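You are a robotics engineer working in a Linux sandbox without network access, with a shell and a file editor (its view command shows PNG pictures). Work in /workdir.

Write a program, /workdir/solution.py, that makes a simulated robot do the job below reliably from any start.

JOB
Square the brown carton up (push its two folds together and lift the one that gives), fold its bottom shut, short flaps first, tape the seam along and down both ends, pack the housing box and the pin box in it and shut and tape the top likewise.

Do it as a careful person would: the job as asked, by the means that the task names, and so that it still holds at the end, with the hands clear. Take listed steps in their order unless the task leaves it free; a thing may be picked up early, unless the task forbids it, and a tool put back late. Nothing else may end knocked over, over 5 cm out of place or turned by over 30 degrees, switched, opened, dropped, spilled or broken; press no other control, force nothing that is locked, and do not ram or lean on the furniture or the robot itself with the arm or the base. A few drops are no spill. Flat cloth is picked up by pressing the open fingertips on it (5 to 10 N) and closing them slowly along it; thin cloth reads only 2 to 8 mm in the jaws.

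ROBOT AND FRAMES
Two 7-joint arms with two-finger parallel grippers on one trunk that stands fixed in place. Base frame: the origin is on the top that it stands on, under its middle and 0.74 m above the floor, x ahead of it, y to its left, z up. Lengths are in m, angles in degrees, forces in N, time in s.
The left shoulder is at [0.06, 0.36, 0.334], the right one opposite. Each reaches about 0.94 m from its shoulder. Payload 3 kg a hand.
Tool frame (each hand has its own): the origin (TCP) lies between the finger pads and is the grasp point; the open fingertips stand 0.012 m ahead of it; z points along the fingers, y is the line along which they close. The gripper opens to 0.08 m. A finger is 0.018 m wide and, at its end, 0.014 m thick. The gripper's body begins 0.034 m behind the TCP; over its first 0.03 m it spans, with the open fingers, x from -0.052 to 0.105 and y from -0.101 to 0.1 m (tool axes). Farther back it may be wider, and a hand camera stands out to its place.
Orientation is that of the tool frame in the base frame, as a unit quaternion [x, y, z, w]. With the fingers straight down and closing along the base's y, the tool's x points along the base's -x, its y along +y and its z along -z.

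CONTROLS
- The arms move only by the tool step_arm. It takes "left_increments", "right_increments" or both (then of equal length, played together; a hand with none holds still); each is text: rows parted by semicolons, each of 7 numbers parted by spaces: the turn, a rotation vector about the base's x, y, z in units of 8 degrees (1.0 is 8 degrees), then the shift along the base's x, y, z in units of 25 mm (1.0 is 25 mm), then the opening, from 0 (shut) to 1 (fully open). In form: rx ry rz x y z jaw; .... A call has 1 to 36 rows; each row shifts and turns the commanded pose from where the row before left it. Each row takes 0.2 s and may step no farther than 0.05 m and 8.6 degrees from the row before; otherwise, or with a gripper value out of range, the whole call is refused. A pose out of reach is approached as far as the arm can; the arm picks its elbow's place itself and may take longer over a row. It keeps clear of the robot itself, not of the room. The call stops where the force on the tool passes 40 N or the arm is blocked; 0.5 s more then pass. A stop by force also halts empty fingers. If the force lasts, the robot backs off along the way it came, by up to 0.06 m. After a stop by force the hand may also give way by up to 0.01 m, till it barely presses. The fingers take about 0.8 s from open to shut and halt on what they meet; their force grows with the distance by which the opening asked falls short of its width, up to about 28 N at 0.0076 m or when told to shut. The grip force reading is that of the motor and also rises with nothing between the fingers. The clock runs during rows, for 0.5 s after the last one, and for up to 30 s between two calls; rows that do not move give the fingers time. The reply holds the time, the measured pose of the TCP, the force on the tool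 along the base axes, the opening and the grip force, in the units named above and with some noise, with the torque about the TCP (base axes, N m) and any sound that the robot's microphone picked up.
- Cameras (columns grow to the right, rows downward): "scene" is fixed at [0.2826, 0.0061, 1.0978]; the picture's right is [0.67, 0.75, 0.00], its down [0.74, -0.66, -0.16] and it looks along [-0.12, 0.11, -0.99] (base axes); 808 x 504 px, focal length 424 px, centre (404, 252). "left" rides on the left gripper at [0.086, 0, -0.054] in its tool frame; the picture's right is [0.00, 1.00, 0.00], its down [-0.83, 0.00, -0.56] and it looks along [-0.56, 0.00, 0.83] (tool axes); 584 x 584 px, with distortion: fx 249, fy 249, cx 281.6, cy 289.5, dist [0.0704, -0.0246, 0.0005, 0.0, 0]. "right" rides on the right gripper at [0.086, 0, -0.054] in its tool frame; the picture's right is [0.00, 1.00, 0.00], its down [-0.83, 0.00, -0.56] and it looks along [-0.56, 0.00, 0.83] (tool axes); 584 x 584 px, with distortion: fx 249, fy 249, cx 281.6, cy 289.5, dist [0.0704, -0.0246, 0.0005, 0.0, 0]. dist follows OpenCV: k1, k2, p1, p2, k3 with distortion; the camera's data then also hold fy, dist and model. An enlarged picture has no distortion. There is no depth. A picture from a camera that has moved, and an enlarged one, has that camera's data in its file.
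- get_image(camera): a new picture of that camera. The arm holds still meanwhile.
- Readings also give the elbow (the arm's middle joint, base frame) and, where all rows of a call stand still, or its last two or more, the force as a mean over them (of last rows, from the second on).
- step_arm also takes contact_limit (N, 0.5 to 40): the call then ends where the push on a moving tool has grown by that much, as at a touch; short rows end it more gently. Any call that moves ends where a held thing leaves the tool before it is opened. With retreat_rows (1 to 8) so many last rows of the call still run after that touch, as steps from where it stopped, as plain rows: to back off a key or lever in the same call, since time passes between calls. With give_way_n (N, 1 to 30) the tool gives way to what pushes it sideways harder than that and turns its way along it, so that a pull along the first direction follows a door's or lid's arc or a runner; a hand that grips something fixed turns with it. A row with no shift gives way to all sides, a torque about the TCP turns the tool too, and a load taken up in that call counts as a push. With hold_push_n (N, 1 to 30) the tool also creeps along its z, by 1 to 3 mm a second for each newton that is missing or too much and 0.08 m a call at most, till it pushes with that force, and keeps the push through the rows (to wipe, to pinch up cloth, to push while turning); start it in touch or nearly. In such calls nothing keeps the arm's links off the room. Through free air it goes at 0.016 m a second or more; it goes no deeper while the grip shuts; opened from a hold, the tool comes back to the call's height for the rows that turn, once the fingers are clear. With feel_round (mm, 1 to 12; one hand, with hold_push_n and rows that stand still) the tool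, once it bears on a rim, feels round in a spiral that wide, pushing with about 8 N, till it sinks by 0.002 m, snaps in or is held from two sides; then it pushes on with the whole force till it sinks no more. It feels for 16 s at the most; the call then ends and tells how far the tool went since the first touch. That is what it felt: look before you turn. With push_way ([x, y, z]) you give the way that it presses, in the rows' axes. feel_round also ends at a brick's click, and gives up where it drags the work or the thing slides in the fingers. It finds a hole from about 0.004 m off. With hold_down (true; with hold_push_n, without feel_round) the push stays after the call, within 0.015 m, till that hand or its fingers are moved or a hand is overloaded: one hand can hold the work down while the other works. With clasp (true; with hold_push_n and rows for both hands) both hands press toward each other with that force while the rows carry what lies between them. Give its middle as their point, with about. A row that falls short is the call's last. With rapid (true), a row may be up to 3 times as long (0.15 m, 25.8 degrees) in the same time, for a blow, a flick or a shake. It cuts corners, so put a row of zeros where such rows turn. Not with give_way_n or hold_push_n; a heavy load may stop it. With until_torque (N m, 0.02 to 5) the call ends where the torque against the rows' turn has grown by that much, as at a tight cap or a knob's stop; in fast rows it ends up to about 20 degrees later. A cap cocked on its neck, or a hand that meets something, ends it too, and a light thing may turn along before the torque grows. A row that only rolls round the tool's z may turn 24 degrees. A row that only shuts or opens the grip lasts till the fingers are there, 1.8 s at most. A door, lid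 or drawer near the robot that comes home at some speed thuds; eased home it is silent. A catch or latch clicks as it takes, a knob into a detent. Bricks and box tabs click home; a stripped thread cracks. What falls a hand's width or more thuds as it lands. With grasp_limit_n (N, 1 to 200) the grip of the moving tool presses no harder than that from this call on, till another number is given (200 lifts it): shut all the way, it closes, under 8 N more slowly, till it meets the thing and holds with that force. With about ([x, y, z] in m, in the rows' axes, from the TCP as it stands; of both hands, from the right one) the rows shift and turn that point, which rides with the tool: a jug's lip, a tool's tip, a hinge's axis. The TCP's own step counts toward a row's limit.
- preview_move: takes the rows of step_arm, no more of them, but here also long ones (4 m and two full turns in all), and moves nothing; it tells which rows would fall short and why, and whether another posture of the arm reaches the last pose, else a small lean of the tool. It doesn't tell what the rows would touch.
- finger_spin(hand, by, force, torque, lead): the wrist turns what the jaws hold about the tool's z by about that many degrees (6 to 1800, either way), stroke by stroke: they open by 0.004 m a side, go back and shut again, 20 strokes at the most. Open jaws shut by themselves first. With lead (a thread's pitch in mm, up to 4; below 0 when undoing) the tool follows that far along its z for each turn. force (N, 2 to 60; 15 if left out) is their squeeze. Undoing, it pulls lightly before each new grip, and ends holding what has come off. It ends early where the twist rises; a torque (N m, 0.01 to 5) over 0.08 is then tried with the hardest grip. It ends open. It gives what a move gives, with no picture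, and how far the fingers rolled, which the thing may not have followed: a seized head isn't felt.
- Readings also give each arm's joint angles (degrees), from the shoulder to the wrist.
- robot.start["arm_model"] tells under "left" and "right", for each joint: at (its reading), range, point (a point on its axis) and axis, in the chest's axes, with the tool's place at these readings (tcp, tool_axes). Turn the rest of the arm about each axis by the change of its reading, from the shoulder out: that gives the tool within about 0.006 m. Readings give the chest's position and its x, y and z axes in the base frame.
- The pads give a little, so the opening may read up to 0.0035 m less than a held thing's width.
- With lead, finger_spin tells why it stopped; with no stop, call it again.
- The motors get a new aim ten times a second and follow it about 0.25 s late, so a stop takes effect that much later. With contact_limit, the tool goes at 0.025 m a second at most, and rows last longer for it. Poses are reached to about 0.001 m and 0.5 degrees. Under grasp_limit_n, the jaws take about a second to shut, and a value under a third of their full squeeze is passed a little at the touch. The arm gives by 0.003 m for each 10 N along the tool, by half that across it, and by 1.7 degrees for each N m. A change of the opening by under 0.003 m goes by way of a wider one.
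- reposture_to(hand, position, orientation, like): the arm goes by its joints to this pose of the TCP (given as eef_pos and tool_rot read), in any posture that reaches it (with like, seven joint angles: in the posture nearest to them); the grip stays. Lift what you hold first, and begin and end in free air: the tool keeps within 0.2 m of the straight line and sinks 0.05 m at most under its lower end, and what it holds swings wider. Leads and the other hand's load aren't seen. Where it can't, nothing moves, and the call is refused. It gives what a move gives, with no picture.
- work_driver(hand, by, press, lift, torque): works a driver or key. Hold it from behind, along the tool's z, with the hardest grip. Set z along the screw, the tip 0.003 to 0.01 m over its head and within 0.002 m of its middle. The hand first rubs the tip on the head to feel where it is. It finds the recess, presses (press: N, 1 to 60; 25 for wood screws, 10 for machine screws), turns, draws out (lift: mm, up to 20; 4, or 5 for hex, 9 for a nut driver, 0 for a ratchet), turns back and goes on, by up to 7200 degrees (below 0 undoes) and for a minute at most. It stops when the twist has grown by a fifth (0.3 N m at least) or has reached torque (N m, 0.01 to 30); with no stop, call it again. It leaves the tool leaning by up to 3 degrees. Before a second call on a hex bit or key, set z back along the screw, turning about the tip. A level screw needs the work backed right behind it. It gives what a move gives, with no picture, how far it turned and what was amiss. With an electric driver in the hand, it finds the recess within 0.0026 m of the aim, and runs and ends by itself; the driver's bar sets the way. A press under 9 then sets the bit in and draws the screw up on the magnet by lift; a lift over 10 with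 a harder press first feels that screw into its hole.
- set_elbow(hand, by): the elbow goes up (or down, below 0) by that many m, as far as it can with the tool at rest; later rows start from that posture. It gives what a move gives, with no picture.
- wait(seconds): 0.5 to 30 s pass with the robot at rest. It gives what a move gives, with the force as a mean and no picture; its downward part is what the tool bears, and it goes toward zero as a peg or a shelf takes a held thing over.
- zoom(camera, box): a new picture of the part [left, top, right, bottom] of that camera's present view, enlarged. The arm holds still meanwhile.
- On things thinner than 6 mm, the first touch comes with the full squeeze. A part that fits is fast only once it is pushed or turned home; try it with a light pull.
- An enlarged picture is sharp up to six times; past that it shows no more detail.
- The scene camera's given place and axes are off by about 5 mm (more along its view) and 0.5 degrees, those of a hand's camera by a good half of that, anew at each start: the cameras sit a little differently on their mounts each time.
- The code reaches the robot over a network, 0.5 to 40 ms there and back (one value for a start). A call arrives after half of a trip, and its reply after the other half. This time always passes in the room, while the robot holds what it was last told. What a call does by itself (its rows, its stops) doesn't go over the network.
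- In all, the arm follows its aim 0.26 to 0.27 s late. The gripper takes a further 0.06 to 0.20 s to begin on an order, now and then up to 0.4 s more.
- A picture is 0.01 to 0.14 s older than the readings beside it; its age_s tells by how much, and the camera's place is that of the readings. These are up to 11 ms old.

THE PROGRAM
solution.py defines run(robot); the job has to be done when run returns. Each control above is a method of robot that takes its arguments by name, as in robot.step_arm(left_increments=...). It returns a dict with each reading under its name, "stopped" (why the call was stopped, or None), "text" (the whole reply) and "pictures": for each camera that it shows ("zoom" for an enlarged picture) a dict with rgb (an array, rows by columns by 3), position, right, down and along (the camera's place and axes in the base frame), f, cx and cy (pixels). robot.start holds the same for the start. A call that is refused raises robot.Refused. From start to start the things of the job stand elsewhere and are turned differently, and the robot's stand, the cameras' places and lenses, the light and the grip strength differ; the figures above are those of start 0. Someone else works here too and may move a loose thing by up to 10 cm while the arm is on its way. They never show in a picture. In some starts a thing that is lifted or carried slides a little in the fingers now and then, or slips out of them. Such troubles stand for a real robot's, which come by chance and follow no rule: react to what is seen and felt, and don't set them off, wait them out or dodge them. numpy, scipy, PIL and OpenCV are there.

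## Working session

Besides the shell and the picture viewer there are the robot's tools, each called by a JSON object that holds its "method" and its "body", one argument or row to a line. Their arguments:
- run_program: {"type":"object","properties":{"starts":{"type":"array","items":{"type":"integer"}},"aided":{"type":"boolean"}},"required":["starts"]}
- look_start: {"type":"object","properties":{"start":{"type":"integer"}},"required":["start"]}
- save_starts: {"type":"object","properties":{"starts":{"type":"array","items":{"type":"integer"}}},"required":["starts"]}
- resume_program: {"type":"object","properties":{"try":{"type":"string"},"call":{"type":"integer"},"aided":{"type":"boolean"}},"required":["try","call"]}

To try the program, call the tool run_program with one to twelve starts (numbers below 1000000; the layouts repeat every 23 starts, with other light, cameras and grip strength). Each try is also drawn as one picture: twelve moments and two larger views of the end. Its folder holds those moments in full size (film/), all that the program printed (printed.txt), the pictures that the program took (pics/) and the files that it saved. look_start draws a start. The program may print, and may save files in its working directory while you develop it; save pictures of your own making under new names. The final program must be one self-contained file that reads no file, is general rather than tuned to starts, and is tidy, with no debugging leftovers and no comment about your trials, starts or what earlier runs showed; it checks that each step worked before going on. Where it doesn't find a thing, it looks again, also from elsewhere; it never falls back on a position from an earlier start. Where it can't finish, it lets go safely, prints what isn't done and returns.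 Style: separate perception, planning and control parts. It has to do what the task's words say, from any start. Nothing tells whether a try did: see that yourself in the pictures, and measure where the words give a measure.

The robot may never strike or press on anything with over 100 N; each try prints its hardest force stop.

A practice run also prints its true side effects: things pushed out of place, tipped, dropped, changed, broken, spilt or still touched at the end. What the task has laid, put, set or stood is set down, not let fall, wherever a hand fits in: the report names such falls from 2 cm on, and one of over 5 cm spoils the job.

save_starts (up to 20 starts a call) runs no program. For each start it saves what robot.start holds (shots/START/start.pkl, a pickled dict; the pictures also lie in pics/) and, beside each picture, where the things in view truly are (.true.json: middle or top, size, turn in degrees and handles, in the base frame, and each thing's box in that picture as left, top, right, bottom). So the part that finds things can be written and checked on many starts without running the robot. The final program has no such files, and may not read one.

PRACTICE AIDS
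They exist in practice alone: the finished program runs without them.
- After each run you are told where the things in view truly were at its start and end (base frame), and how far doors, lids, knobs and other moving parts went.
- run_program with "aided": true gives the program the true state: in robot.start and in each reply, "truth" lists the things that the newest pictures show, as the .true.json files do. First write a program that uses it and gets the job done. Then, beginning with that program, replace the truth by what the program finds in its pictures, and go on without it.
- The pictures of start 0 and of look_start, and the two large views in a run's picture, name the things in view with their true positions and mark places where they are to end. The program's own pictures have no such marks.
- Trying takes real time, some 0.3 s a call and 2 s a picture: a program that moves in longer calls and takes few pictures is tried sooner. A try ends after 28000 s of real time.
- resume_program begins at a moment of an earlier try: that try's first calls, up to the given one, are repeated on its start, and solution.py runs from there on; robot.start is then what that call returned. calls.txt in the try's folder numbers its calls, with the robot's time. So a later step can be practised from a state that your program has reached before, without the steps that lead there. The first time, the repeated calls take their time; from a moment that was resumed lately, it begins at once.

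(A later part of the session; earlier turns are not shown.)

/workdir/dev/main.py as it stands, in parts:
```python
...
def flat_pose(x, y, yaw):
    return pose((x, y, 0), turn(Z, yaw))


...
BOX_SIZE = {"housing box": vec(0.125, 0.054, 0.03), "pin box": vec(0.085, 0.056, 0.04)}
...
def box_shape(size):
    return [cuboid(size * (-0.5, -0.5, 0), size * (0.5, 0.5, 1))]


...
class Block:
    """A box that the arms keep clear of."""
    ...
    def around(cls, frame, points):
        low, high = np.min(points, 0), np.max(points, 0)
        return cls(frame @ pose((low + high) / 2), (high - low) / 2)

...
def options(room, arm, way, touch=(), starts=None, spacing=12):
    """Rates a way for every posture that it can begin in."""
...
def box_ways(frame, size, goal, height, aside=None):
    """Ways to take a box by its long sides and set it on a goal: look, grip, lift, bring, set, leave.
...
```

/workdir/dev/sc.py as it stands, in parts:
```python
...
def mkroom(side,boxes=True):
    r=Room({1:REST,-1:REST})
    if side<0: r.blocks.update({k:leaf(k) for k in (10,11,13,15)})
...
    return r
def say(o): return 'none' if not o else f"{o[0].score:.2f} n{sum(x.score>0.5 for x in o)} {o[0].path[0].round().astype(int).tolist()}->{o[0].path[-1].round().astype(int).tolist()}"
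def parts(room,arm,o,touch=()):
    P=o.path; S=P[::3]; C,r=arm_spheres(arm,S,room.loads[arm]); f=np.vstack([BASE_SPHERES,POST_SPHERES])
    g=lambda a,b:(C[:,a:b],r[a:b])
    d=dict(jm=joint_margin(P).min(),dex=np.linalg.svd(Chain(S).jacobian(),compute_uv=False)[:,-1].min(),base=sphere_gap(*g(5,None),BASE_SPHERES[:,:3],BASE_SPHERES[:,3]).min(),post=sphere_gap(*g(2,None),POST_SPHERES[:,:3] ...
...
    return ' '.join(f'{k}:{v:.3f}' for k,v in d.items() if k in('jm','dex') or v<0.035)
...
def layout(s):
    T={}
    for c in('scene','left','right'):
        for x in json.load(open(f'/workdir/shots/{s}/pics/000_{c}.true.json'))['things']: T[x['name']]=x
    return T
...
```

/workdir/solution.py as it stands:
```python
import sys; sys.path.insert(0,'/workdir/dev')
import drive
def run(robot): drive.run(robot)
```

```bash
cd /workdir; cat src/e_ways.py src/f_control.py
```

```text
# ======================================================================================
# Planning: the ways of the tool
# ======================================================================================

def hand_down(place, camera_side):
    return pose(place, axes(-Z, camera_side))


def raised(tool, height):
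    return moved(tool, Z * height)


def box_ways(frame, size, goal, height, aside=None):
    """Ways to take a box by its long sides and set it on a goal: look, grip, lift, bring, set, leave.

    With `aside`, it is the tool that ends on the goal, that far off it and with its camera across.
    """
    ways, grip = [], hand_down((0.04 - size[0] / 2, 0, size[2] - 0.008), X)
    for flip, goal_flip in itertools.product((0, 180), repeat=2):
        pick = frame @ flat_pose(0, 0, flip) @ grip
        put = goal @ flat_pose(0, 0, goal_flip) @ (hand_down((-aside, 0, grip[2, 3]), X) if aside else grip)
        over = raised(put, height - goal[2, 3])
        ways.append([raised(pick, 0.14), pick, raised(pick, height), over, put, raised(over, 0.03)])
    return ways


def drag_way(press, frames):
    """The tool comes down on a thing at `press` (in the thing's frame) and takes it through the frames."""
    tools = [frame @ press for frame in frames]
    return [raised(tools[0], 0.07), *tools, raised(tools[-1], 0.07)]


def stop_pose(opening, squeeze):
    """The hand that backs the near fold, in the frame of a tube whose far fold is on the left.

    It draws back as the wall beside it rises, till its body bears on that wall.
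    """
    height = 0.014 + 0.03 * np.clip((opening - 55) / 30, 0, 1)
    back = FINGER_HALF_WIDTH
    if opening > 30:
        back = max(back, 0.052 + (BOARD - (height + 0.03) * cos(opening)) / sin(opening))
    return hand_down((0.05, -LENGTH / 2 - back + squeeze, height), -Y)


def lift_pose(opening, squeeze):
    """The shut hand that lifts the far fold, in the same frame. It swings round as the fold rises."""
    lean, swing = 33, 80 * np.clip((opening - 15) / 65, 0, 1)
    to_wrist = X * cos(swing) - Y * sin(swing)
    rotation = axes(-to_wrist * sin(lean) - Z * cos(lean), -to_wrist)
    y, z = tube_section(opening)[2] + (BOARD * sin(opening) - squeeze - 0.002 * cos(opening), 0.002)
    beside = 0.012 * cos(swing) + FINGER_HALF_WIDTH / cos(lean) * sin(swing)
    return pose(vec(0.04, y + beside, z) - rotation[:, 2] * 0.004, rotation)


def clasp_pose(arm, centre, roll, lean, lean_to=0, gap=0.0):
    """Shut fingertips on an end wall, opposite `centre` (a pose).

    The wrist leans off the wall's normal, forward (`lean_to` 0) or upward (90). At roll 0
    the camera is on top, and a positive roll brings the carton's front end up.
    """
    toward = vec(cos(lean_to), 0, sin(lean_to))
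    rotation = turn(np.cross(toward, Y), lean) @ axes(Y, Z) @ turn(Z, -roll)
    normal = rotation[1]
    corner = (FINGER_HALF_WIDTH * abs(normal[0]) + FINGER_THICKNESS * abs(normal[1])) / normal[2]
    place = -Y * (LENGTH / 2 + BOARD + gap) - rotation[:, 2] * (FINGER_TIP + corner)
    return centre @ mirrored(pose(place, rotation), -arm)


def on_flap(radius, bend):
    """A point of a flap's outer face, in its hinge's frame."""
    return turn(X, -bend) @ vec(0, -BOARD, radius)


def edge_way(hinge, camera_side, offset, last):
    """The fingertips ride on the flap's free edge and lead it round its hinge."""
    return [hinge @ hand_down(on_flap(FLAP, bend) + offset + Z * FINGER_TIP, camera_side)
            for bend in np.arange(0, last + 1, 5)]


def crease_way(hinge, camera_side, jaws):
    """One open finger takes a sprung short flap down inside, while the other passes outside."""
    beside = -0.026 * camera_side + Z * FINGER_TIP
    points = [on_flap(0.062, bend) - Y * (jaws / 2 + FINGER_THICKNESS) for bend in range(40, 91, 10)]
    points += [on_flap(0.048, bend) - Y * jaws / 2 for bend in (102, 114, 126, 138)]
    return [hinge @ hand_down(point + beside, camera_side) for point in points]


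def gun_grip(lean=9):
    """The tool in the gun's frame: on the handle next to the roll, leaning toward its butt."""
    return pose((-0.045, -0.015, 0.001), axes(vec(sin(lean), 0, -cos(lean)), -X))


def gun_pose(y, z, slope):
    """The upright gun in the carton's frame: its roller at (y, z), its handle `slope` up from +y."""
    rotation = axes(X, -Y * cos(slope) - Z * sin(slope))
    return pose(vec(0, y, z) - rotation @ ROLLER, rotation)


def gun_way(carton_frame, grip, stations):
    """Tool poses that lead the roller straight from one station (y, z, slope) to the next."""
    stations, fine = np.array(stations, float), [stations[0]]
    for start, end in zip(stations, stations[1:]):
        fine += list(np.linspace(start, end, int(abs(end[2] - start[2]) / 3) + 2)[1:])
    return [carton_frame @ gun_pose(*station) @ grip for station in fine]


def press_pose(x, y, top, yaw, lean=0, lean_to=Y):
    """Fingertips on the carton's top, the camera `yaw` from +y, the wrist leaning `lean_to`."""
    rotation = turn(np.cross(Z, lean_to), lean) @ turn(Z, yaw) @ axes(-Z, Y)
    return pose(vec(x, y, top + FINGER_HALF_WIDTH * sin(abs(lean))) - rotation[:, 2] * FINGER_TIP, rotation)
# ======================================================================================
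# Control
# ======================================================================================

class Rig:
    """The robot's controls in terms of poses. It keeps the arms of its room up to date."""

    def __init__(self, robot):
        self.robot, self.readings, self.sounds = robot, {}, ""
        self.room = Room({})
        self._note(robot.start)
        self.jaws = dict.fromkeys(ARM_NAME, JAW_SPAN)

    def _note(self, reply):
        self.readings.update(reply)
        self.room.joints.update({arm: np.array(self._read(arm, "joint angles")) for arm in ARM_NAME})
        self.sounds += " ".join(line for line in reply.get("text", "").splitlines() if line.startswith("heard"))
        return reply

    def _read(self, arm, name):
        return self.readings[f"{ARM_NAME[arm]}_{name}"]

    def _judge(self, reply):
        """Whether a call has ended at a touch that was asked for. Other stops are troubles."""
        stop = self._note(reply)["stopped"]
        if stop and "held thing left" in stop:
            raise Dropped("a thing slipped out of the fingers")
        if stop and "as much as was asked" not in stop:
            raise Trouble(stop)
        if "out of reach" in reply["text"]:
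            raise Trouble("an arm fell short of its aim")
        return bool(stop)

    def tool(self, arm):
        return pose(self._read(arm, "eef_pos"), Rotation.from_quat(self._read(arm, "tool_rot")).as_matrix())

    def force(self, arm):
        return np.array(self._read(arm, "contact_force"))

    def opening(self, arm):
        return self._read(arm, "opening")

    def listen(self):
        """The sounds since the last time of listening."""
        sounds, self.sounds = self.sounds, ""
        return sounds

    def view(self, arm=None):
        """A new view from a hand's camera, or from the scene camera."""
        camera = ARM_NAME.get(arm, "scene")
        return View(self._note(self.robot.get_image(camera=camera))["pictures"][camera], self.room.blockers(arm))

    def play(self, ways, stride=0.02, swing=5, rest=1, **manner):
        """Shifts and turns each hand as its way does, from wherever it is aimed now."""
        rows = {arm: [] for arm in ways}
        for leg in range(max(map(len, ways.values())) - 1):
            ends = {arm: [way[min(leg + i, len(way) - 1)] for i in (0, 1)] for arm, way in ways.items()}
            count = max(steps_between(*pair, stride, swing) for pair in ends.values())
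            for arm, pair in ends.items():
                shift, spin = difference(*pair)
                rows[arm] += [np.r_[spin / 8, shift / 0.025] / count] * count
        for arm in ways:
            rows[arm] = [" ".join(f"{value:.5f}" for value in (*row, self.jaws[arm] / JAW_SPAN))
                         for row in rows[arm] + [np.zeros(6)] * rest]
        for first in range(0, max(map(len, rows.values())), 36):
            increments = {f"{ARM_NAME[arm]}_increments": "; ".join(rows[arm][first:first + 36]) for arm in ways}
            try:
                if self._judge(self.robot.step_arm(**increments, **manner)):
                    return True
            except self.robot.Refused as refusal:
                raise Trouble(f"a move was refused: {refusal}") from refusal
        return False

    def go(self, ways, **manner):
        """Leads each hand from where it is through the poses of its way."""
        return self.play({arm: [self.tool(arm), *way] for arm, way in ways.items()}, **manner)

    def shift(self, arm, by, **manner):
        return self.go({arm: [moved(self.tool(arm), by)]}, **manner)

    def feel(self, arm, by, force=2.5, stride=0.002):
        """Creeps along a shift till the tool touches something; tells whether it has."""
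        return self.shift(arm, by, stride=stride, contact_limit=force)

    def bear(self, arm, direction, force, way=None, rest=8, **manner):
        """Pushes in a direction with a steady force, at rest or along a way."""
        self.play({arm: way or [self.tool(arm)]}, rest=rest, hold_push_n=force,
                  push_way=[float(value) for value in direction], **manner)

    def set_jaws(self, jaws, rest=4):
        self.jaws.update(jaws)
        self.go({arm: [] for arm in jaws}, rest=rest)

    def travel(self, arm, goal):
        """Takes an arm to a posture, round whatever is in the way."""
        for attempt in range(6):
            try:
                for corner in route(self.room, arm, goal, seed=attempt) or ():
                    self._swing(arm, corner, 25 if attempt else 55)
            except self.robot.Refused:
                continue
            if np.abs(self.room.joints[arm] - goal).max() < 15:
                return
        raise Trouble(f"the {ARM_NAME[arm]} arm found no way")

    def _swing(self, arm, goal, most):
        start = self.room.joints[arm]
        for joints in np.linspace(start, goal, int(np.ceil((np.abs(goal - start).max() - 0.3) / most)) + 1)[1:]:
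            tool = tool_pose(arm, joints)
            self._judge(self.robot.reposture_to(
                hand=ARM_NAME[arm], position=tool[:3, 3].tolist(), like=joints.tolist(),
                orientation=Rotation.from_matrix(tool[:3, :3]).as_quat().tolist()))

    def begin(self, arm, ways, touch=(), room=None):
        """Takes an arm to the beginning of the best of the ways, and returns that way."""
        found = [option for way in ways for option in options(room or self.room, arm, way, touch)]
        for option in ranked(self.room, arm, found)[:4]:
            if route(self.room, arm, option.path[0]):
                self.travel(arm, option.path[0])
                return option.way
        raise Trouble(f"the {ARM_NAME[arm]} arm cannot get at it")

    def rest(self, *arms):
        for arm in arms:
            self.travel(arm, REST)
```

```bash
cd /workdir; cat src/g_job.py; cat dev/drive.py dev/sc.py dev/build.py
```

```text
# ======================================================================================
# The job: keeping track of the things
# ======================================================================================

GUN, CARTON = "tape gun", "carton"
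FINDERS = {"housing box": lambda view: find_box(view, "blue", BOX_SIZE["housing box"]),
           "pin box": lambda view: find_box(view, "green", BOX_SIZE["pin box"]),
           GUN: lambda view: find_gun(view), CARTON: lambda view: find_flat_carton(view)}
EXTENTS = {**{name: box_shape(size)[0] for name, size in BOX_SIZE.items()},
           GUN: cuboid((-0.154, -0.063, 0), (0.154, 0.063, 2 * GUN_HALF_THICKNESS)),
           CARTON: cuboid((-OPEN_END, -(LENGTH + WIDTH) / 2, 0), (OPEN_END, (LENGTH + WIDTH) / 2, 3 * BOARD))}
ASIDE_Y = {"housing box": 0.29, "pin box": 0.39}
WORK_X = 0.2                             # the carton is worked on here, between the arms and clear of the post


class Bench:
    """Knows where the things are, and looks for them."""

    def __init__(self, rig):
        self.rig, self.room, self.frames = rig, rig.room, {}

    def put(self, name, frame):
        self.frames[name] = frame
        self.room.blocks[name] = [Block.around(frame, EXTENTS[name])]

    def put_tube(self, frame, side, opening):
        self.room.blocks[CARTON] = [Block.around(frame, tube_shape(opening, side)[0])]

    def put_carton(self, carton):
        self.room.blocks[CARTON] = [Block.around(*board) for board in carton.boards()]

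    def view_from(self, arm, tools):
        self.rig.begin(arm, [[tool] for tool in tools])
        return self.rig.view(arm)

    def view_over(self, arm, place, height):
        sides = [turn(Z, yaw) @ X for yaw in range(0, 360, 45)]
        return self.view_from(arm, [hand_down(vec(*place[:2], height) + 0.02 * side, side) for side in sides])

    def overviews(self, arm):
        """A view ahead, and one over the arm's own side of the table."""
        return [self.view_from(arm, [hand_down((0.32, arm * 0.13, 0.52), -X)]),
                self.view_from(arm, [hand_down((0.27, arm * 0.36, 0.48), X)])]

    def pick_out(self, name, views):
        match = max(map(FINDERS[name], views), key=lambda m: m.agreement * m.visible)
        if match.good(0.6, 0.6):
            self.put(name, flat_pose(*match.values))
        return match.good(0.6, 0.6)

    def search(self, name, arms=(LEFT, RIGHT)):
        """Looks for a thing from place after place."""
        self.rig.rest(*arms)
        if self.pick_out(name, [self.rig.view()]):
            return
        for arm in arms:
            for place in ((0.2, 0), (0.25, arm * 0.3), (0.2, arm * 0.6), (0, arm * 0.6), (0.45, arm * 0.3)):
                if self.pick_out(name, [self.view_over(arm, place, 0.45)]):
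                    return
            self.rig.rest(arm)
        raise Trouble(f"the {name} is nowhere to be seen")

    def survey(self):
        views = []
        for arm in ARM_NAME:
            views += self.overviews(arm)
        leaflet = find_leaflet(views[::2])
        if leaflet:
            frame, first, last = leaflet
            self.room.blocks["leaflet"] = [Block.around(frame, cuboid((-0.008, first, 0), (0.05, last, LEAFLET_HEIGHT)))]
        for name in FINDERS:
            if not self.pick_out(name, views):
                self.search(name)
        votes = [giving_side(view, self.frames[CARTON]) for view in views]
        return LEFT if sum(votes) > 0 else RIGHT

    def approach(self, arm, name, ways_for, touch):
        """Brings a hand over a thing, looks at it from there, and returns the way for where it is."""
        for _ in range(4):
            before = self.frames[name]
            self.rig.begin(arm, ways_for(before), touch)
            if not self.pick_out(name, [self.rig.view(arm)]):
                self.search(name)
                continue
            here = self.rig.tool(arm)
            near = [way for way in ways_for(self.frames[name]) if steps_between(here, way[0], 0.025, 12) == 1]
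            found = [option for way in near
                     for option in options(self.room, arm, [here, *way], touch, self.room.joints[arm][None])]
            if ranked(self.room, arm, found):
                return ranked(self.room, arm, found)[0].way[1:]
        raise Trouble(f"the {name} is out of reach")


# ======================================================================================
# The job: its steps
# ======================================================================================

class Job:
    def __init__(self, robot):
        self.rig = Rig(robot)
        self.room, self.bench = self.rig.room, Bench(self.rig)
        self.side = self.tube = self.carton = None

    def steps(self):
        return [("look the table over", self.survey),
                ("set the boxes aside", self.park_boxes),
                ("draw the flat carton to the middle", self.draw_flat_carton),
                ("square the carton up", self.square_up),
                ("stand it bottom up", self.stand_up)]

    def attempt(self, step):
        step()

    def survey(self):
        self.rig.go({arm: [raised(self.rig.tool(arm), 0.14)] for arm in ARM_NAME}, stride=0.04)
        self.rig.rest(LEFT, RIGHT)
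        self.side = self.bench.survey()
        self.rig.rest(-self.side)

    # ---- the boxes

    def park_boxes(self):
        for name in sorted(BOX_SIZE, key=lambda name: -self.bench.frames[name][0, 3]):
            self.carry_box(name, flat_pose(0.245, -self.side * ASIDE_Y[name], 0), 0.045)

    def drag(self, arm, way, force=6):
        """Follows a drag way with the fingertips pressed on the thing."""
        rig = self.rig
        rig.go({arm: [way[0], raised(way[1], 0.012)]}, stride=0.01)
        if not rig.feel(arm, -Z * 0.02):
            raise Trouble("the fingertips found nothing to drag")
        rig.bear(arm, -Z, force)
        rig.bear(arm, -Z, force, way[1:-1], rest=1, stride=0.01, swing=2.5)
        rig.shift(arm, Z * 0.07)

    def carry_box(self, name, goal, height, aside=None):
        rig, arm, size, touch = self.rig, self.side, BOX_SIZE[name], (name, "table")

        def grip_ways(frame):
            return box_ways(frame, size, goal, height, aside)

        def drag_ways(frame):
            start = flat_pose(*frame[:2, 3], 0)
            out = flat_pose(WORK_X, np.clip(start[1, 3], -0.15, 0.15), 0)
            return [drag_way(press_pose(0, 0, size[2], yaw, lean, X), [start, out])
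                    for yaw in (0, 180) for lean in (0, 20)]

        found = [option for way in grip_ways(self.bench.frames[name]) for option in options(self.room, arm, way, touch)]
        if max((option.score for option in found), default=0) < 0.25:
            way = self.bench.approach(arm, name, drag_ways, touch)
            rig.set_jaws({arm: 0})
            self.drag(arm, way)
            self.bench.put(name, moved(self.bench.frames[name], way[-2][:3, 3] - way[1][:3, 3]))
        rig.set_jaws({arm: JAW_SPAN - 0.004})
        above, pick, lifted, over, put, away = self.bench.approach(arm, name, grip_ways, touch)
        rig.go({arm: [above, raised(pick, 0.045)]})
        if rig.go({arm: [pick]}, stride=0.005, contact_limit=6):
            raise Trouble(f"a finger met something beside the {name}")
        rig.set_jaws({arm: 0}, rest=6)
        if abs(rig.opening(arm) + 0.002 - size[1]) > 0.005:
            raise Trouble(f"the fingers missed the {name}")
        rig.go({arm: [lifted, over, raised(put, 0.012)]}, stride=0.015)
        if not rig.feel(arm, -Z * 0.02):
            raise Trouble(f"the {name} found no ground")
        rig.set_jaws({arm: JAW_SPAN - 0.004})
        self.bench.put(name, goal)
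        rig.go({arm: [away]})

    # ---- squaring up

    def find_tube(self, arm, opening):
        """Looks at the carton on its long wall, and tells how far it is open."""
        middle = carry_points(self.tube, tube_shape(opening, self.side)[0].mean(0))
        match = fit_tube(self.bench.view_over(arm, middle, 0.36 + 2 * middle[2]), self.tube, self.side, opening)
        if not match.good():
            raise Trouble("the carton is not where it was left")
        self.tube = flat_pose(*match.values[:3])
        self.bench.put_tube(self.tube, self.side, match.values[3])
        return match.values[3]

    def draw_flat_carton(self):
        side, arm, bench = self.side, self.side, self.bench
        goal = flat_pose(WORK_X, side * (WIDTH / 2 - 0.05), 0)
        for _ in range(4):
            if not bench.pick_out(CARTON, [bench.view_over(arm, bench.frames[CARTON][:2, 3] + (0.06, 0), 0.36)]):
                bench.search(CARTON)
            frame = bench.frames[CARTON]
            if steps_between(frame, goal, 0.012, 3) == 1:
                self.tube = frame @ pose(-Y * side * WIDTH / 2)
                return
            frames = [frame, flat_pose(WORK_X, 0.6 * frame[1, 3] + 0.4 * goal[1, 3], 0), goal]
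            self.rig.set_jaws({arm: JAW_SPAN})
            self.drag(arm, self.rig.begin(arm, [drag_way(press_pose(x, -side * y, 3 * BOARD, yaw), frames) for x in (0, 0.05)
                                                for y in (0.05, 0.11) for yaw in range(0, 360, 90)], (CARTON, "table")))
            bench.put(CARTON, goal)
        raise Trouble("the flat carton does not come to the middle")

    def square_up(self):
        rig, side = self.rig, self.side

        def ways(*stations):
            return {arm: [self.tube @ mirrored(hand(*station), side) for station in stations]
                    for arm, hand in ((-side, stop_pose), (side, lift_pose))}

        plan = ways((2, -0.015), *((opening, 0) for opening in range(2, 93, 10)))
        for arm, way in plan.items():
            rig.begin(arm, [[raised(way[0], 0.05), *way]], (CARTON, "table"))
        rig.set_jaws({-side: 0.06, side: 0})
        rig.go({arm: [raised(way[0], 0.02)] for arm, way in plan.items()})
        if rig.go({arm: way[:1] for arm, way in plan.items()}, stride=0.004, contact_limit=8):
            raise Trouble("a hand came down on the carton")
        squeeze = 0.002
        rig.go(ways((2, squeeze)), stride=0.004, rest=3)
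        while (force := side * rig.force(side)[1]) < 21:
            if squeeze > 0.016:
                raise Trouble("the hands found no carton between them")
            step = np.clip((24 - force) / 5000, 0.0005, 0.003)
            rig.play(ways((2, squeeze), (2, squeeze + step)), rest=3)
            squeeze += step
        stations = [(opening, squeeze - np.interp(opening, (5, 10, 20, 30, 40), (0, 0.0005, 0.002, 0.004, 0.005)))
                    for opening in (2, 5, 10, 20, 30, 40, 50, 60, 70, 80, 93)]
        for leg in zip(stations, stations[1:]):
            rig.play(ways(*leg), stride=0.005, rest=3)
            if leg[1][0] > 25 and side * rig.force(side)[1] > 25:
                raise Trouble("the fold does not give")
        to_middle = -Y * self.tube[1, 3]
        rig.play({arm: [np.eye(4), pose(to_middle)] for arm in ARM_NAME}, stride=0.005)
        self.tube = moved(self.tube, to_middle)
        rig.shift(side, 0.04 * Z + 0.02 * side * Y, stride=0.005)
        rig.shift(-side, -0.025 * side * Y, stride=0.005)
        self.bench.put_tube(self.tube, side, 90)
        rig.rest(side)
        if abs(self.find_tube(-side, 90) - 90) > 12:
            raise Trouble("the carton does not stay square")

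    # ---- turning it over

    def clasp(self, stations):
        """Takes the carton between the fingertips through stations (centre, roll, lean, lean_to)."""
        rig = self.rig

        def hands(station, gap=0.0):
            return {arm: [clasp_pose(arm, *station, gap=gap)] for arm in ARM_NAME}

        ways = {arm: [clasp_pose(arm, *station) for station in stations] for arm in ARM_NAME}
        for arm, way in ways.items():
            rig.begin(arm, [hands(stations[0], 0.03)[arm] + way + hands(stations[-1], 0.03)[arm]], (CARTON,))
        rig.set_jaws(dict.fromkeys(ARM_NAME, 0))
        rig.go(hands(stations[0], 0.002), stride=0.005)
        rig.go({arm: [] for arm in ARM_NAME}, rest=10, clasp=True, hold_push_n=10)
        rig.play(ways, stride=0.01, clasp=True, hold_push_n=10)
        rig.go({arm: [moved(rig.tool(arm), arm * Y * 0.03)] for arm in ARM_NAME}, stride=0.004)

    def stand_up(self):
        start, air, end = raised(self.tube, WIDTH / 2 + BOARD), pose((0.235, 0, 0.19)), pose((WORK_X, 0, OPEN_END))
        roll = 97 * self.side
        self.clasp([(start, 0, 26, 8), (raised(start, 0.03), 0, 26, 8)]
                   + [(air, part, 26, 8) for part in np.linspace(0, roll, 11)]
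                   + [(raised(end, 0.02), roll, 26, 8), (end, roll, 26, 8)])
        self.carton = Carton(WORK_X, 0, 0, OPEN_END)
        self.bench.put_carton(self.carton)
        self.rig.rest(self.side)
        self.find_carton(-self.side)

    def find_carton(self, arm):
        carton = self.carton
        carton, match = fit_carton(self.bench.view_over(arm, (carton.x, carton.y), carton.middle + OPEN_END + 0.17), carton)
        if not match.good():
            raise Trouble("the carton is not where it was left")
        self.carton = carton
        self.bench.put_carton(carton)
        return carton
"""dev harness: logs, pickles the job at each stage, resumes."""
import sys,pickle,json,time,os,traceback,glob
sys.path.insert(0,'/workdir/dev')
import numpy as np, main
from main import *
np.set_printoptions(precision=4,suppress=True,linewidth=200)
class Proxy:
    def __init__(s,robot,n0=0,verbose=False):
        s._r=robot; s.n=n0; s.start=robot.start; s.Refused=robot.Refused; s.truth=robot.start.get('truth'); s.verbose=verbose; s.t=robot.start['time_s']; s.pic=0
    def __getattr__(s,name):
        f=getattr(s._r,name)
        def call(**kw):
            try: r=f(**kw)
            except s.Refused as e:
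                print(f'   [{s.n}] REFUSED {name} {str(e)[:100]}'); raise
            s.n+=1; s.t=r.get('time_s',s.t)
            if name in('get_image','zoom'):
                s.pic+=1
                if 'truth' in r: s.truth=r['truth']
            extra=[l[:130] for l in r.get('text','').split('\n') if name in('step_arm','reposture_to','wait') and l and not l.startswith(('time_s','left_','right_','chest')) and 'so far' not in l and 'joints allow' not in l]
            if name=='step_arm' and (s.verbose or [e for e in extra if 'as much as' not in e]):
                hs=[h for h in('left','right') if h+'_increments' in kw]
                print(f'   [{s.n}]',*[f"{h[0]} p{np.round(r[h+'_eef_pos'],4).tolist()} F{r[h+'_contact_force']} o{r[h+'_opening']}" for h in hs],{k:v for k,v in kw.items() if 'incr' not in k and k!='push_way'} or '',*extra)
            elif extra and name!='step_arm': print(f'   [{s.n}] {name}',*extra)
            return r
        return call
P=None; QUIET=[False]
def short(n): return n.replace('brown carton','C').replace(' bottom flap','B').replace(' top flap','T').replace(' wall','W').replace('left','l').replace('right','r').replace('front','f').replace('back','k').replace(' ','')
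def truth(*keys):
    return ' '.join(f"{short(t['name'])}:"+(f"{t['now']:.0f}" if 'now' in t else f"{t.get('centre',t.get('top'))},{t.get('yaw')}"+(f",t{t['tilt']}" if t.get('tilt') else '')) for t in sorted(P.truth or [],key=lambda t:t['name']) if any(k in t['name'] for k in keys))
def spy(name,keys):
    f=getattr(main,name)
    def g(*a,**k):
        r=f(*a,**k); m=r[-1] if isinstance(r,tuple) else r
        if QUIET[0]: return r
        if name=='find_box': keys[:]=[{'blue':'housing','green':'pin box'}[a[1]]]
        print(f'   [{P.n}|pic{P.pic}] {name}',(f'{m.values.round(3).tolist()} a{m.agreement:.2f} v{m.visible:.2f}' if isinstance(m,Match) else m),'|',truth(*keys)); return r
    setattr(main,name,g)
def spies():
    for n,k in (('find_box',['box']),('find_gun',['gun']),('find_flat_carton',['carton']),('fit_tube',['carton']),('fit_carton',['carton'])): spy(n,k)
    rk=main.ranked
    def ranked(room,arm,found):
        r=rk(room,arm,found)
        if not r or r[0].score<0.5: print(f'   [{P.n}] plan {ARM_NAME[arm]}',f'{r[0].score:.2f} {r[0].path[0].round().astype(int).tolist()}' if r else f'NONE best {max([o.score for o in found],default=-9):.2f}')
        return r
    main.ranked=ranked
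def run(robot,resume=None,until=None,verbose=False,extra=None):
    global P
    spies()
    if resume:
        k,n,job=pickle.load(open(glob.glob(f'/workdir/runs/{resume[0]:03d}_*/state_{resume[1]}.pkl')[0],'rb')); P=Proxy(robot,n,verbose); job.rig.robot=P
    else: k=0; P=Proxy(robot,0,verbose); job=Job(P)
    steps=job.steps()
    try:
        for i in range(k,len(steps)+1):
            job.rig.robot=None; pickle.dump((i,P.n,job),open(f'state_{i}.pkl','wb')); job.rig.robot=P
            if i==len(steps) or i==until: print(f'== reached {i} call {P.n} t {P.t:.0f}'); break
            print(f'== {i} {steps[i][0]} call {P.n} t {P.t:.0f}'); QUIET[0]=i==0; job.attempt(steps[i][1])
        if extra: extra(job,P)
    except Exception:
        print('FAILED',''.join(traceback.format_exc().splitlines(True)[-9:]))
from main import *
import time,sys
np.set_printoptions(precision=3,suppress=True,linewidth=160)
LF={2:(0.529,-0.25,-90),3:(0.559,-0.073,-87),4:(0.537,-0.137,-85),5:(0.523,-0.193,-91),10:(0.498,-0.187,-78),11:(0.471,-0.053,-87),12:(0.566,-0.134,-90),13:(0.453,-0.284,-93),15:(0.49,-0.091,-76)}
def leaf(k):
    x,y,yaw=LF[k]; return [Block.around(flat_pose(x,y,yaw+90)@pose((-0.0965,0,0),turn(Y,28)),cuboid((0,-0.21,0),(0.03,0.21,0.3)))]
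def mkroom(side,boxes=True):
    r=Room({1:REST,-1:REST})
    if side<0: r.blocks.update({k:leaf(k) for k in (10,11,13,15)})
    if boxes: r.blocks.update(h=[Block.around(flat_pose(0.215,-side*0.295,0),box_shape(BOX_SIZE['housing box'])[0])],p=[Block.around(flat_pose(0.215,-side*0.385,0),box_shape(BOX_SIZE['pin box'])[0])])
    return r
def say(o): return 'none' if not o else f"{o[0].score:.2f} n{sum(x.score>0.5 for x in o)} {o[0].path[0].round().astype(int).tolist()}->{o[0].path[-1].round().astype(int).tolist()}"
def parts(room,arm,o,touch=()):
    P=o.path; S=P[::3]; C,r=arm_spheres(arm,S,room.loads[arm]); f=np.vstack([BASE_SPHERES,POST_SPHERES])
    g=lambda a,b:(C[:,a:b],r[a:b])
    d=dict(jm=joint_margin(P).min(),dex=np.linalg.svd(Chain(S).jacobian(),compute_uv=False)[:,-1].min(),base=sphere_gap(*g(5,None),BASE_SPHERES[:,:3],BASE_SPHERES[:,3]).min(),post=sphere_gap(*g(2,None),POST_SPHERES[:,:3],POST_SPHERES[:,3]).min(),self=sphere_gap(*g(10,None),*g(0,5)).min(),fold=sphere_gap(*g(18,None),*g(7,12)).min(),tab=(C[:,:18,2]-r[:18]).min(),htab=(C[:,18:26,2]-r[18:26]).min())
    for k,b in room.blocks.items(): d[k]=min(x.gaps(*g(0,18 if k in touch else None)).min() for x in b)
    return ' '.join(f'{k}:{v:.3f}' for k,v in d.items() if k in('jm','dex') or v<0.035)
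def best(room,arm,way,touch=(),**kw):
    o=options(room,arm,way,touch,**kw); return say(o)+(' '+parts(room,arm,o[0],touch) if o else '')

import json
def layout(s):
    T={}
    for c in('scene','left','right'):
        for x in json.load(open(f'/workdir/shots/{s}/pics/000_{c}.true.json'))['things']: T[x['name']]=x
    return T
def fr(t): return flat_pose(*t['centre'][:2],t['yaw'])
import glob,sys
def source(): return '\n\n'.join(open(f).read() for f in sorted(glob.glob('/workdir/src/[a-z]_*.py')))
if __name__=='__main__':
    s=source(); open('/workdir/dev/main.py','w').write(s); compile(s,'main','exec')
    if len(sys.argv)>1: open('/workdir/solution.py','w').write(s)
```

```bash
cd /workdir; cat dev/s4.py; echo ------; cat dev/cl.py; echo -----; cat dev/t7.py | head -120
```

```text
from sc import *
for s in range(23):
    T=layout(s); side=1 if T['housing box']['centre'][1]<0 else -1
    r=mkroom(side,False)
    names=sorted(BOX_SIZE,key=lambda n:-T[n]['centre'][0])
    for n in names: r.blocks[n]=[Block.around(fr(T[n]),box_shape(BOX_SIZE[n])[0])]
    out=''
    for n,y in zip(names,(0.385,0.295)):
        g=flat_pose(0.215,-side*y,0); res=[]
        for arm in (side,-side):
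            o=sorted([x for w in box_ways(fr(T[n]),BOX_SIZE[n],g,(0.055,)) for x in options(r,arm,w,(n,'table'))],key=lambda o:-o.score)
            res.append(f'{o[0].score:.2f} '+(parts(r,arm,o[0],(n,'table')).split(' ',2)[-1].split('htab')[0] if o[0].score<0.3 else '') if o else 'none')
        out+=f" | {n[0]} {T[n]['centre'][:2]} {wrap(T[n]['yaw'],180):.0f} {res}"
        r.blocks[n]=[Block.around(g,box_shape(BOX_SIZE[n])[0])]
    print(s,out)
------
from sq import *
LEAF=(A(0.345+0.07+0.02,0,0.132-0.01),rot(Y,28),A(0.022,0.6,0.15))
def clasp(P,w,t):
    """right hand. w: angle in xz (0=+x, 90=up) of the tool's -x; t>0 leans the wrist that way, t<0 towards the camera"""
    d=A(co(w),0,si(w)); R=frame(Y*co(t)-d*si(t),-d)
    return P-R@A(-0.009*np.clip(t/8,-1,1),0,0.012),R
def mir(w): return kin.mirror('left',w[0],w[1])+tuple(w[2:])
def turn_way(c0,c1,psi,w0,ts,off,mid,n=8,half=0.124):
    """carton centre c0->c1 via mid, turning psi (+x -> +z positive). returns right-hand way and carton poses"""
    way=[];car=[]
    keys=[(c0,0,ts[0])]+[(mid[0]+(mid[1]-mid[0])*s,psi*s,ts[1]+(ts[2]-ts[1])*s) for s in np.linspace(0,1,n+1)]+[(c1,psi,ts[3])]
    for c,a,t in keys:
        Rc=rot(-Y,a); way.append(clasp(c+Rc@off-Y*half,w0+a,t)); car.append((c,Rc))
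    return way,car
def score(way,car,hs,boxes,qs=None,step=4):
    poses=kin.interp(way,0.008,2.5); cp=kin.interp(car,1,1000)
    idx=[0]
    cs=[car[0]]
    for (a,b),(ca,cb) in zip(zip(way,way[1:]),zip(car,car[1:])):
        n=len(kin.interp([a,b],0.008,2.5))-1; r=rv(cb[1]@ca[1].T)
        cs+=[(ca[0]+(cb[0]-ca[0])*s,Rot.from_rotvec(r*s).as_matrix()@ca[1]) for s in np.arange(1,n+1)/n]
    cs=cs[::2]; Cc=np.array([c[0] for c in cs]); Rc=np.array([c[1] for c in cs])
    def extra(S):
        C,r=kin.spheres('right',S); d=np.abs(np.einsum('nmki,mij->nmkj',C[:,:,:18]-Cc[None,:,None],Rc))-hs
        g=(np.linalg.norm(np.maximum(d,0),axis=-1)+np.minimum(d.max(-1),0)-r[:18]).min((1,2))/0.02
        hand=(C[:,:,18:,2]-r[18:]).min((1,2))/0.015
        return np.c_[g,hand]
    return kin.judge('right',way,step=step,qs=qs,extra=extra,boxes=boxes)
def search(f,x0,sig,lo,hi,it=300,seed=0,secs=100):
    import time; t0=time.time(); rg=np.random.default_rng(seed); x=np.array(x0,float); s=f(x)
    for i in range(it):
        y=np.clip(x+np.array(sig)*rg.normal(size=len(x))*(rg.uniform(size=len(x))<0.4)*rg.choice([0.3,1]),lo,hi); t=f(y)
        if t>=s: x,s=y,t
        if time.time()-t0>secs: break
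    return x,s,i
def pivot(P,w,t,roll):
    """right hand, shut; the corner nearest to the wall (normal +y into the carton) sits at P"""
    d=A(co(w),0,si(w)); R=frame(Y*co(t)-d*si(t),-d)@rot(Z,roll); n=R.T@Y
    return P-R@A(0.009*np.clip(n[0]*20,-1,1),0.014*np.clip(n[1]*20,-1,1),0.012),R
BODY=np.array([[x,y,z] for x in(-.03,.03) for y in (-.1,.1) for z in (-.036,)]+[[-0.052,y,-0.04] for y in(-.02,.02)]+[[0.105,y,-0.036] for y in (-.02,.02)])
def tool_at(P,rho,k,t,o=0.0):
    """right hand, tool -x towards rho, wrist leaning t towards rho+90k; P = middle of the fingertips' face when untilted"""
    d=A(co(rho),0,si(rho)); R0=frame(Y,-d); e=A(co(rho+90*k),0,si(rho+90*k)); T=rot(np.cross(Y,-e),t) if t else np.eye(3)
    edge=P+e*(0.009 if k%2==0 else 0.014+o/2)
    return edge+T@(P-Y*0.012-edge),T@R0
def turn2(c0,c1,psi,rho,k0,t0,k1,t1,off,v0,air,v1,o=0.0,half=0.124):
    keys=[(c0,0,k0,t0),(c0+Z*0.02,0,k0,t0),(v0[:3],0,k0,t0*v0[3]),(air,0,k0,0)]+[(air,psi*s,0,0) for s in (0.25,0.5,0.75,1)]+[(v1[:3],psi,k1,t1*v1[3]),(c1+Z*0.02,psi,k1,t1),(c1,psi,k1,t1)]
    way=[];car=[]
    for c,a,k,t in keys:
        Rc=rot(-Y,a); way.append(tool_at(c+Rc@off-Y*half,rho+a,k,t,o)); car.append((c,Rc))
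    return way,car
def carton_gap(car,hs,boxes):
    g=9
    for (c0,R0),(c1,R1) in zip(car[1:-1],car[2:-1]):
        for s in (0,.33,.66,1):
            R=Rot.from_rotvec(rv(R1@R0.T)*s).as_matrix()@R0; box=(c0+(c1-c0)*s,R,hs)
            g=min(g,kin.box_gap(kin.POST[:,:3],kin.POST[:,3]-0.01,box).min())
            V=box[0]+(np.array([[a,0,b] for a in(-1,0,1) for b in(-1,0,1)])*hs)@R.T
            g=min(g,V[:,2].min())
            for b in boxes: g=min(g,kin.box_gap(V,0,b).min()+0.01)
    return g
def tip_pose(h,c,yaw,roll,t=26,w=0,gap=0.0,half=0.124):
    """shut fingertips on a short wall; the tool's axis meets the wall opposite c. roll 0 = camera up, positive = +x goes up"""
    e=A(co(w),0,si(w)); R=rot(np.cross(Y,-e),t)@frame(Y,Z)@rot(-Z,roll); n=R.T@Y
    p=-Y*(half+gap)-R[:,2]*(0.012+(0.009*abs(n[0])+0.014*abs(n[1]))/n[2])
    p,R=kin.mirror(h,p,R); G=rot(Z,yaw); return c+G@p,G@R
def txt(b): return [l for l in b.s['text'].split('\n') if not any(l.startswith(k) for k in ('time_s','left','right','chest'))]
def on_flap(Hh,u,a,r,R,press=0.0):
    dd=u*si(a)+Z*co(a); n=-u*co(a)+Z*si(a); m=R.T@n
    return Hh+dd*r+n*(0.004+0.009*abs(m[0])+0.014*abs(m[1])-press)-R[:,2]*0.012,R
def carton(b,cam='scene'):
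    b.img(cam); T={t['name'].replace('brown carton','').strip():t for t in b.s['truth'] if 'carton' in t['name']}
    return T
def pick(d,h,ways,boxes=(),go=True,near=0.0003):
    b=d.b; res=[]
    for i,w in enumerate(ways):
        for s,p,parts in kin.judge(h,w,other=b.q(OTHER[h]),step=4)[:12]: res.append((min(s,0.7)-near*np.abs(p[0]-b.q(h)).sum(),s,i,p,parts))
    res.sort(key=lambda r:-r[0]); _,s,i,p,parts=res[0]
    print('pick',h,i,round(s,2),parts.round(1),p[0].round().astype(int).tolist(),p[-1].round().astype(int).tolist())
    if go: joint_move(b,h,p[0],boxes); d.sync([h])
    return i
def tt(b,h):
    T=carton(b,h); print('    ',' '.join(f"{k}:{t.get('now',t.get('yaw'))}{t.get('centre',t.get('top'))}" for k,t in sorted(T.items()) if 'top' not in k and 'back w' not in k and 'inside' not in k and 'right w' not in k).replace(' bottom flap','F').replace(' wall','W'))
    return T
def crease_way(Hh,u,R,o=0.07,r=0.062,depth=0.036):
    """inner finger (along u) presses the flap down at radius r; returns TCP way"""
    W=[]
    for a in range(40,91,10):
        e=Hh+(u*si(a)+Z*co(a))*r+(-u*co(a)+Z*si(a))*0.004; W.append((e-u*(o/2+0.014)+Z*0.012,R))
    r-=0.014
    for a in np.linspace(90,90+np.degrees(np.arcsin(depth/r)),5)[1:]:
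        e=Hh+(u*si(a)+Z*co(a))*r+(-u*co(a)+Z*si(a))*0.004; W.append((e-u*(o/2)+Z*0.012,R))
    return W
AWAY=A(-55,-15,0,110,0,80,-20)
def edge_fold(d,h,Hh,u,R,last=90,report=None):
    b=d.b; top=Hh+Z*(0.086+0.012)-u*0.004
    d.mv(h,top+Z*0.006,R); d.mv(h,top-Z*0.006,v=0.001,contact_limit=2); p0=b.p(h); print('touch',(p0-top).round(4)); p0=top+Z*(p0-top)[2]
    W=[(p0+u*(0.086*si(a)+0.004*(1-co(a)))+Z*(0.086*(co(a)-1)+0.004*si(a)-0.0008*min(1,a/5)),R) for a in range(0,last+1,5)]
    for i in (range(0,len(W),3) if report else [0]):
        d.go(**{h:W[i:i+3] if report else W},v=0.004,settle=3); print(min(last,5*i+10),b.F(h))
        if report: tt(b,h)
    return W
def edge_way(Hh,u,R,last=90):
    top=Hh+Z*(0.086+0.012)-u*0.004
    return [(top+Z*0.03,R)]+[(top+u*0.086*si(a)-Z*0.086*(1-co(a)),R) for a in range(0,last+1,15)]
def held_extra(h,other=None):
    def f(S): return (kin.free_gap(h,S,held=GUN_HELD,other=other).min(1)/0.03)[:,None]
    return f
def raw(b,h,d,k=1,still=3,**kw):
    return b.up(b.r.step_arm(**{h+'_increments':'; '.join([f'0 0 0 {d[0]/.025:.5f} {d[1]/.025:.5f} {d[2]/.025:.5f} {b.jaw[h]}']*k+[f'0 0 0 0 0 0 {b.jaw[h]}']*still)},**kw))
def gp(e,t,s,z,psi):
    """roller centre s along t from the near top edge e, z above the top; handle elevation psi from -t"""
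    return gun_tool(e+t*s+Z*z,t,Z,180-psi)
def heard(b): return [l for l in txt(b) if 'heard' in l or 'leant' in l or 'left the' in l]
def gs(b,h,e,t,tag=''):
    c=b.p(h)+b.R(h)@ROLLER_T-e; print(f'[{b.n}] {tag} s {c@t:.4f} z {c[2]:.4f} lat {c@np.cross(t,Z):.4f} Ft {b.F(h)@t:.1f} Fz {b.F(h)[2]+4:.1f} Fl {b.F(h)@np.cross(t,Z):.1f} o {b.s[h+"_opening"]}',[x[:90] for x in txt(b) if 'so far' not in x])
def fl(b,cam='scene'):
    T=carton(b,cam); print('     ',{k:t.get('now') for k,t in T.items() if 'bottom' in k or k=='left wall'},T.get('inside'))
    return T
def gpath(e,t,keys,ds=0.008,da=4):
    out=[]
    for a,b in zip(keys,keys[1:]):
        a,b=np.array(a,float),np.array(b,float); n=max(1,int(np.ceil(max(np.hypot(*(b-a)[:2])/ds,abs(b[2]-a[2])/da))))
        out+=[gp(e,t,*(a+(b-a)*i/n)) for i in range(1,n+1)]
    return out
def gnow(b,h,e,t):
    c=b.p(h)+b.R(h)@ROLLER_T-e; x=b.R(h)[:,0]; return (c@t,c[2],np.degrees(np.arctan2(x[2],-x@t))%360)
-----
from t5 import *
def both(h,x,zt,U,verbose=False):
    lean,xc,yc,yaw,pn,hy,hl,hw=x; k=OTHER[h]
    o,g,held=ev2(h,x[:5],zt,U)
    if not o: return -9
    o=o[:8]; G=rot(Z,yaw); c=A(xc,yc,0); segs=[]
    for r in o:
        P=r[1]; p,R=kin.fk(h,P); roller=(p+R@((A(0.1415,-0.049,0)-g[0])@g[1])-c)@G
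        C,rr=kin.body(h,P[roller[:,1]>0.124-0.025][::6],held); segs.append(np.c_[C.reshape(-1,3),np.tile(rr,len(C))])
    best=(-9,)
    for cam in (1,-1):
        p,R=holder((0,0),zt,hy,hl,cam,0,0,hw); qs=kin.ik(k,c+G@p,G@R,kin.Q7[::2],10)
        if not len(qs): continue
        own=np.minimum(kin.clearance(k,qs,boxes=U)/0.03,kin.jmargin(qs)/15); C,rr=kin.spheres(k,qs)
        S=np.array([np.minimum(np.minimum(kin.gap(C,rr,s)/0.04,own),r[0]) for s,r in zip(segs,o)])
        i,j=np.unravel_index(S.argmax(),S.shape)
        if S[i,j]>best[0]: best=(S[i,j],cam,o[i][2].round(1),o[i][1][0].round().astype(int).tolist(),qs[j].round().astype(int).tolist(),round(own[j],2),round(kin.gap(C[j],rr,segs[i]),3))
    if verbose: print(best)
    return best[0]
if __name__=='__main__':
  zt=float(sys.argv[1])
  for seed in (0,1):
    f=lambda x:both('right',x,zt,UNION)
    x,s,i=search(f,[10,0.175,-0.03,-3,48,-0.08,30,0],[4,0.008,0.02,4,2,0.02,8,12],[0,0.155,-0.1,-20,44,-0.095,-30,-25],[15,0.205,0.1,20,48,0.02,45,25],it=1000,secs=110,seed=seed)
    print(zt,x.round(3),i); both('right',x,zt,UNION,True)
```

```bash
cd /workdir/dev; cat > s7.py <<'E'
from sc import *
for s in range(23):
    T=layout(s); side=1 if T['brown carton']['centre'][1]>0 else -1
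    print(s,side,*[f"{k[:4]}:{np.round(T[k]['centre'][:2],3).tolist()},{T[k]['yaw']:.0f}" for k in ('housing box','pin box','brown carton','tape gun') if k in T])
E
python3 s7.py; tail -30 ../runs/049_start0/printed.txt
```

```text
== 0 look the table over call 0 t 0
== 1 set the boxes aside call 21 t 35
   [27|pic5] find_box [0.198, -0.171, 122.698] a1.00 v1.00 | housingbox:[0.196, -0.172, 0.015],-57.0
   [38|pic6] find_box [0.043, -0.124, 99.496] a1.00 v1.00 | pinbox:[0.043, -0.122, 0.02],-80.0
   [45] plan left NONE best -0.44
FAILED   File "/workdir/dev/main.py", line 1116, in carry_box
    above, pick, lifted, over, put, away = self.bench.approach(arm, name, grip_ways, touch)
                                           ~~~~~~~~~~~~~~~~~~~^^^^^^^^^^^^^^^^^^^^^^^^^^^^^
  File "/workdir/dev/main.py", line 1042, in approach
    self.rig.begin(arm, ways_for(before), touch)
    ~~~~~~~~~~~~~~^^^^^^^^^^^^^^^^^^^^^^^^^^^^^^
  File "/workdir/dev/main.py", line 955, in begin
    raise Trouble(f"the {ARM_NAME[arm]} arm cannot get at it")
main.Trouble: the left arm cannot get at it
Traceback (most recent call last):
  File "/workdir/dev/s7.py", line 3, in <module>
    T=layout(s); side=1 if T['brown carton']['centre'][1]>0 else -1
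                           ~^^^^^^^^^^^^^^^^
KeyError: 'brown carton'
```

```bash
cd /workdir/dev; cat > s7.py <<'E'
from sc import *
for s in range(23):
    T=layout(s); side=1 if T['housing box']['centre'][1]<0 else -1
    print(s,side,*[f"{k[:4]}:{np.round(T[k]['centre'][:2],3).tolist()},{T[k]['yaw']:.0f}" for k in ('housing box','pin box','tape gun') if k in T])
for side in (1,-1):
    r=mkroom(side,False); r.blocks['h']=[Block.around(flat_pose(0.245,-side*0.29,0),box_shape(BOX_SIZE['housing box'])[0])]
    for y in (0.37,0.39,0.42):
      for x in (0.245,0.26):
        o=sorted([x for w in box_ways(flat_pose(0.2,-side*0.12,100),BOX_SIZE['pin box'],flat_pose(x,-side*y,0),0.045) for x in options(r,side,w,('table',))],key=lambda o:-o.score)
        print(side,x,y,say(o),parts(r,side,o[0],('table',)))
E
python3 s7.py
```

```text
0 1 hous:[0.196, -0.172],-57 pin :[0.043, -0.122],-80
1 1 hous:[0.193, -0.101],100 pin :[0.004, -0.161],-43
2 -1 hous:[0.092, 0.176],35 pin :[0.215, 0.147],-77
3 -1 hous:[0.066, 0.174],157 pin :[0.243, 0.132],-16
4 -1 hous:[0.105, 0.181],-96 pin :[0.233, 0.165],107
5 -1 hous:[0.067, 0.124],-100 pin :[0.343, 0.045],-138
6 1 hous:[0.196, -0.107],104 pin :[0.072, -0.189],-155
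7 1 hous:[0.198, -0.205],14 pin :[0.045, -0.175],105
8 1 hous:[0.197, -0.1],80 pin :[0.054, -0.152],176
9 -1 hous:[0.114, 0.112],-84 pin :[0.254, 0.135],35
10 -1 hous:[0.036, 0.171],-114 pin :[0.229, 0.111],126
11 -1 hous:[0.047, 0.132],-116 pin :[0.181, 0.184],161
12 -1 hous:[0.042, 0.162],-24 pin :[0.218, 0.146],116
13 -1 hous:[0.233, 0.171],-90 pin :[0.039, 0.197],114
14 -1 hous:[0.043, 0.137],-142 pin :[0.258, 0.1],-23
15 -1 hous:[0.043, 0.199],-159 pin :[0.192, 0.217],-22
16 1 hous:[0.182, -0.109],94 pin :[0.071, -0.166],74
17 1 hous:[0.164, -0.151],116 pin :[0.038, -0.199],83
18 1 hous:[0.21, -0.087],-49 pin :[0.085, -0.151],-31
19 1 hous:[0.192, -0.162],-2 pin :[0.023, -0.137],-117
20 1 hous:[0.183, -0.152],82 pin :[0.004, -0.157],-166
21 -1 hous:[0.12, 0.14],3 pin :[0.253, 0.108],59
22 1 hous:[0.204, -0.112],144 pin :[0.017, -0.173],66
1 0.245 0.37 -0.14 n0 [-7, 90, 96, 130, -86, 94, 42]->[36, 91, 89, 67, -91, 89, -77] jm:2.347 dex:0.088 base:0.016 h:0.009
1 0.26 0.37 0.21 n0 [-8, 72, 91, 130, -76, 79, 40]->[36, 85, 80, 66, -81, 83, -79] jm:8.449 dex:0.084 base:0.028 h:0.009
1 0.245 0.39 -0.45 n0 [-7, 90, 96, 130, -86, 94, 42]->[41, 92, 89, 58, -91, 89, -80] jm:2.085 dex:0.069 base:0.015 h:0.021
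1 0.26 0.39 -0.06 n0 [-7, 90, 96, 130, -86, 94, 42]->[42, 92, 89, 56, -91, 89, -82] jm:2.054 dex:0.065 base:0.026 h:0.021
1 0.245 0.42 -0.77 n0 [-7, 90, 96, 130, -86, 94, 42]->[55, 92, 90, 37, -91, 89, -88] jm:1.489 dex:0.002 base:-0.011
1 0.26 0.42 -0.48 n0 [-8, 87, 95, 131, -84, 92, -138]->[58, 92, 92, 30, -93, 89, -92] jm:1.509 dex:0.003 base:-0.005
-1 0.245 0.37 -0.14 n0 [-7, 88, 95, 130, -85, 93, 22]->[36, 91, 88, 67, -90, 88, -77] jm:2.891 dex:0.088 base:0.016 13:0.024 h:0.009
-1 0.26 0.37 0.21 n0 [-8, 72, 91, 130, -76, 79, 20]->[36, 85, 79, 66, -81, 83, -79] jm:8.917 dex:0.084 base:0.028 h:0.009
-1 0.245 0.39 -0.44 n0 [-7, 88, 95, 130, -85, 93, 22]->[41, 91, 89, 58, -90, 88, -80] jm:2.554 dex:0.069 base:0.014 13:0.024 h:0.021
-1 0.26 0.39 -0.06 n0 [-7, 88, 95, 130, -85, 93, 22]->[42, 91, 89, 56, -90, 88, -82] jm:2.507 dex:0.065 base:0.025 13:0.024 h:0.021
-1 0.245 0.42 -0.77 n0 [-7, 88, 95, 130, -85, 93, 22]->[55, 91, 89, 37, -90, 88, -88] jm:1.754 dex:0.004 base:-0.011 13:0.024
-1 0.26 0.42 -0.47 n0 [-8, 72, 91, 130, -76, 79, 20]->[58, 87, 73, 30, -73, 84, -92] jm:5.556 dex:0.001 base:0.001
```

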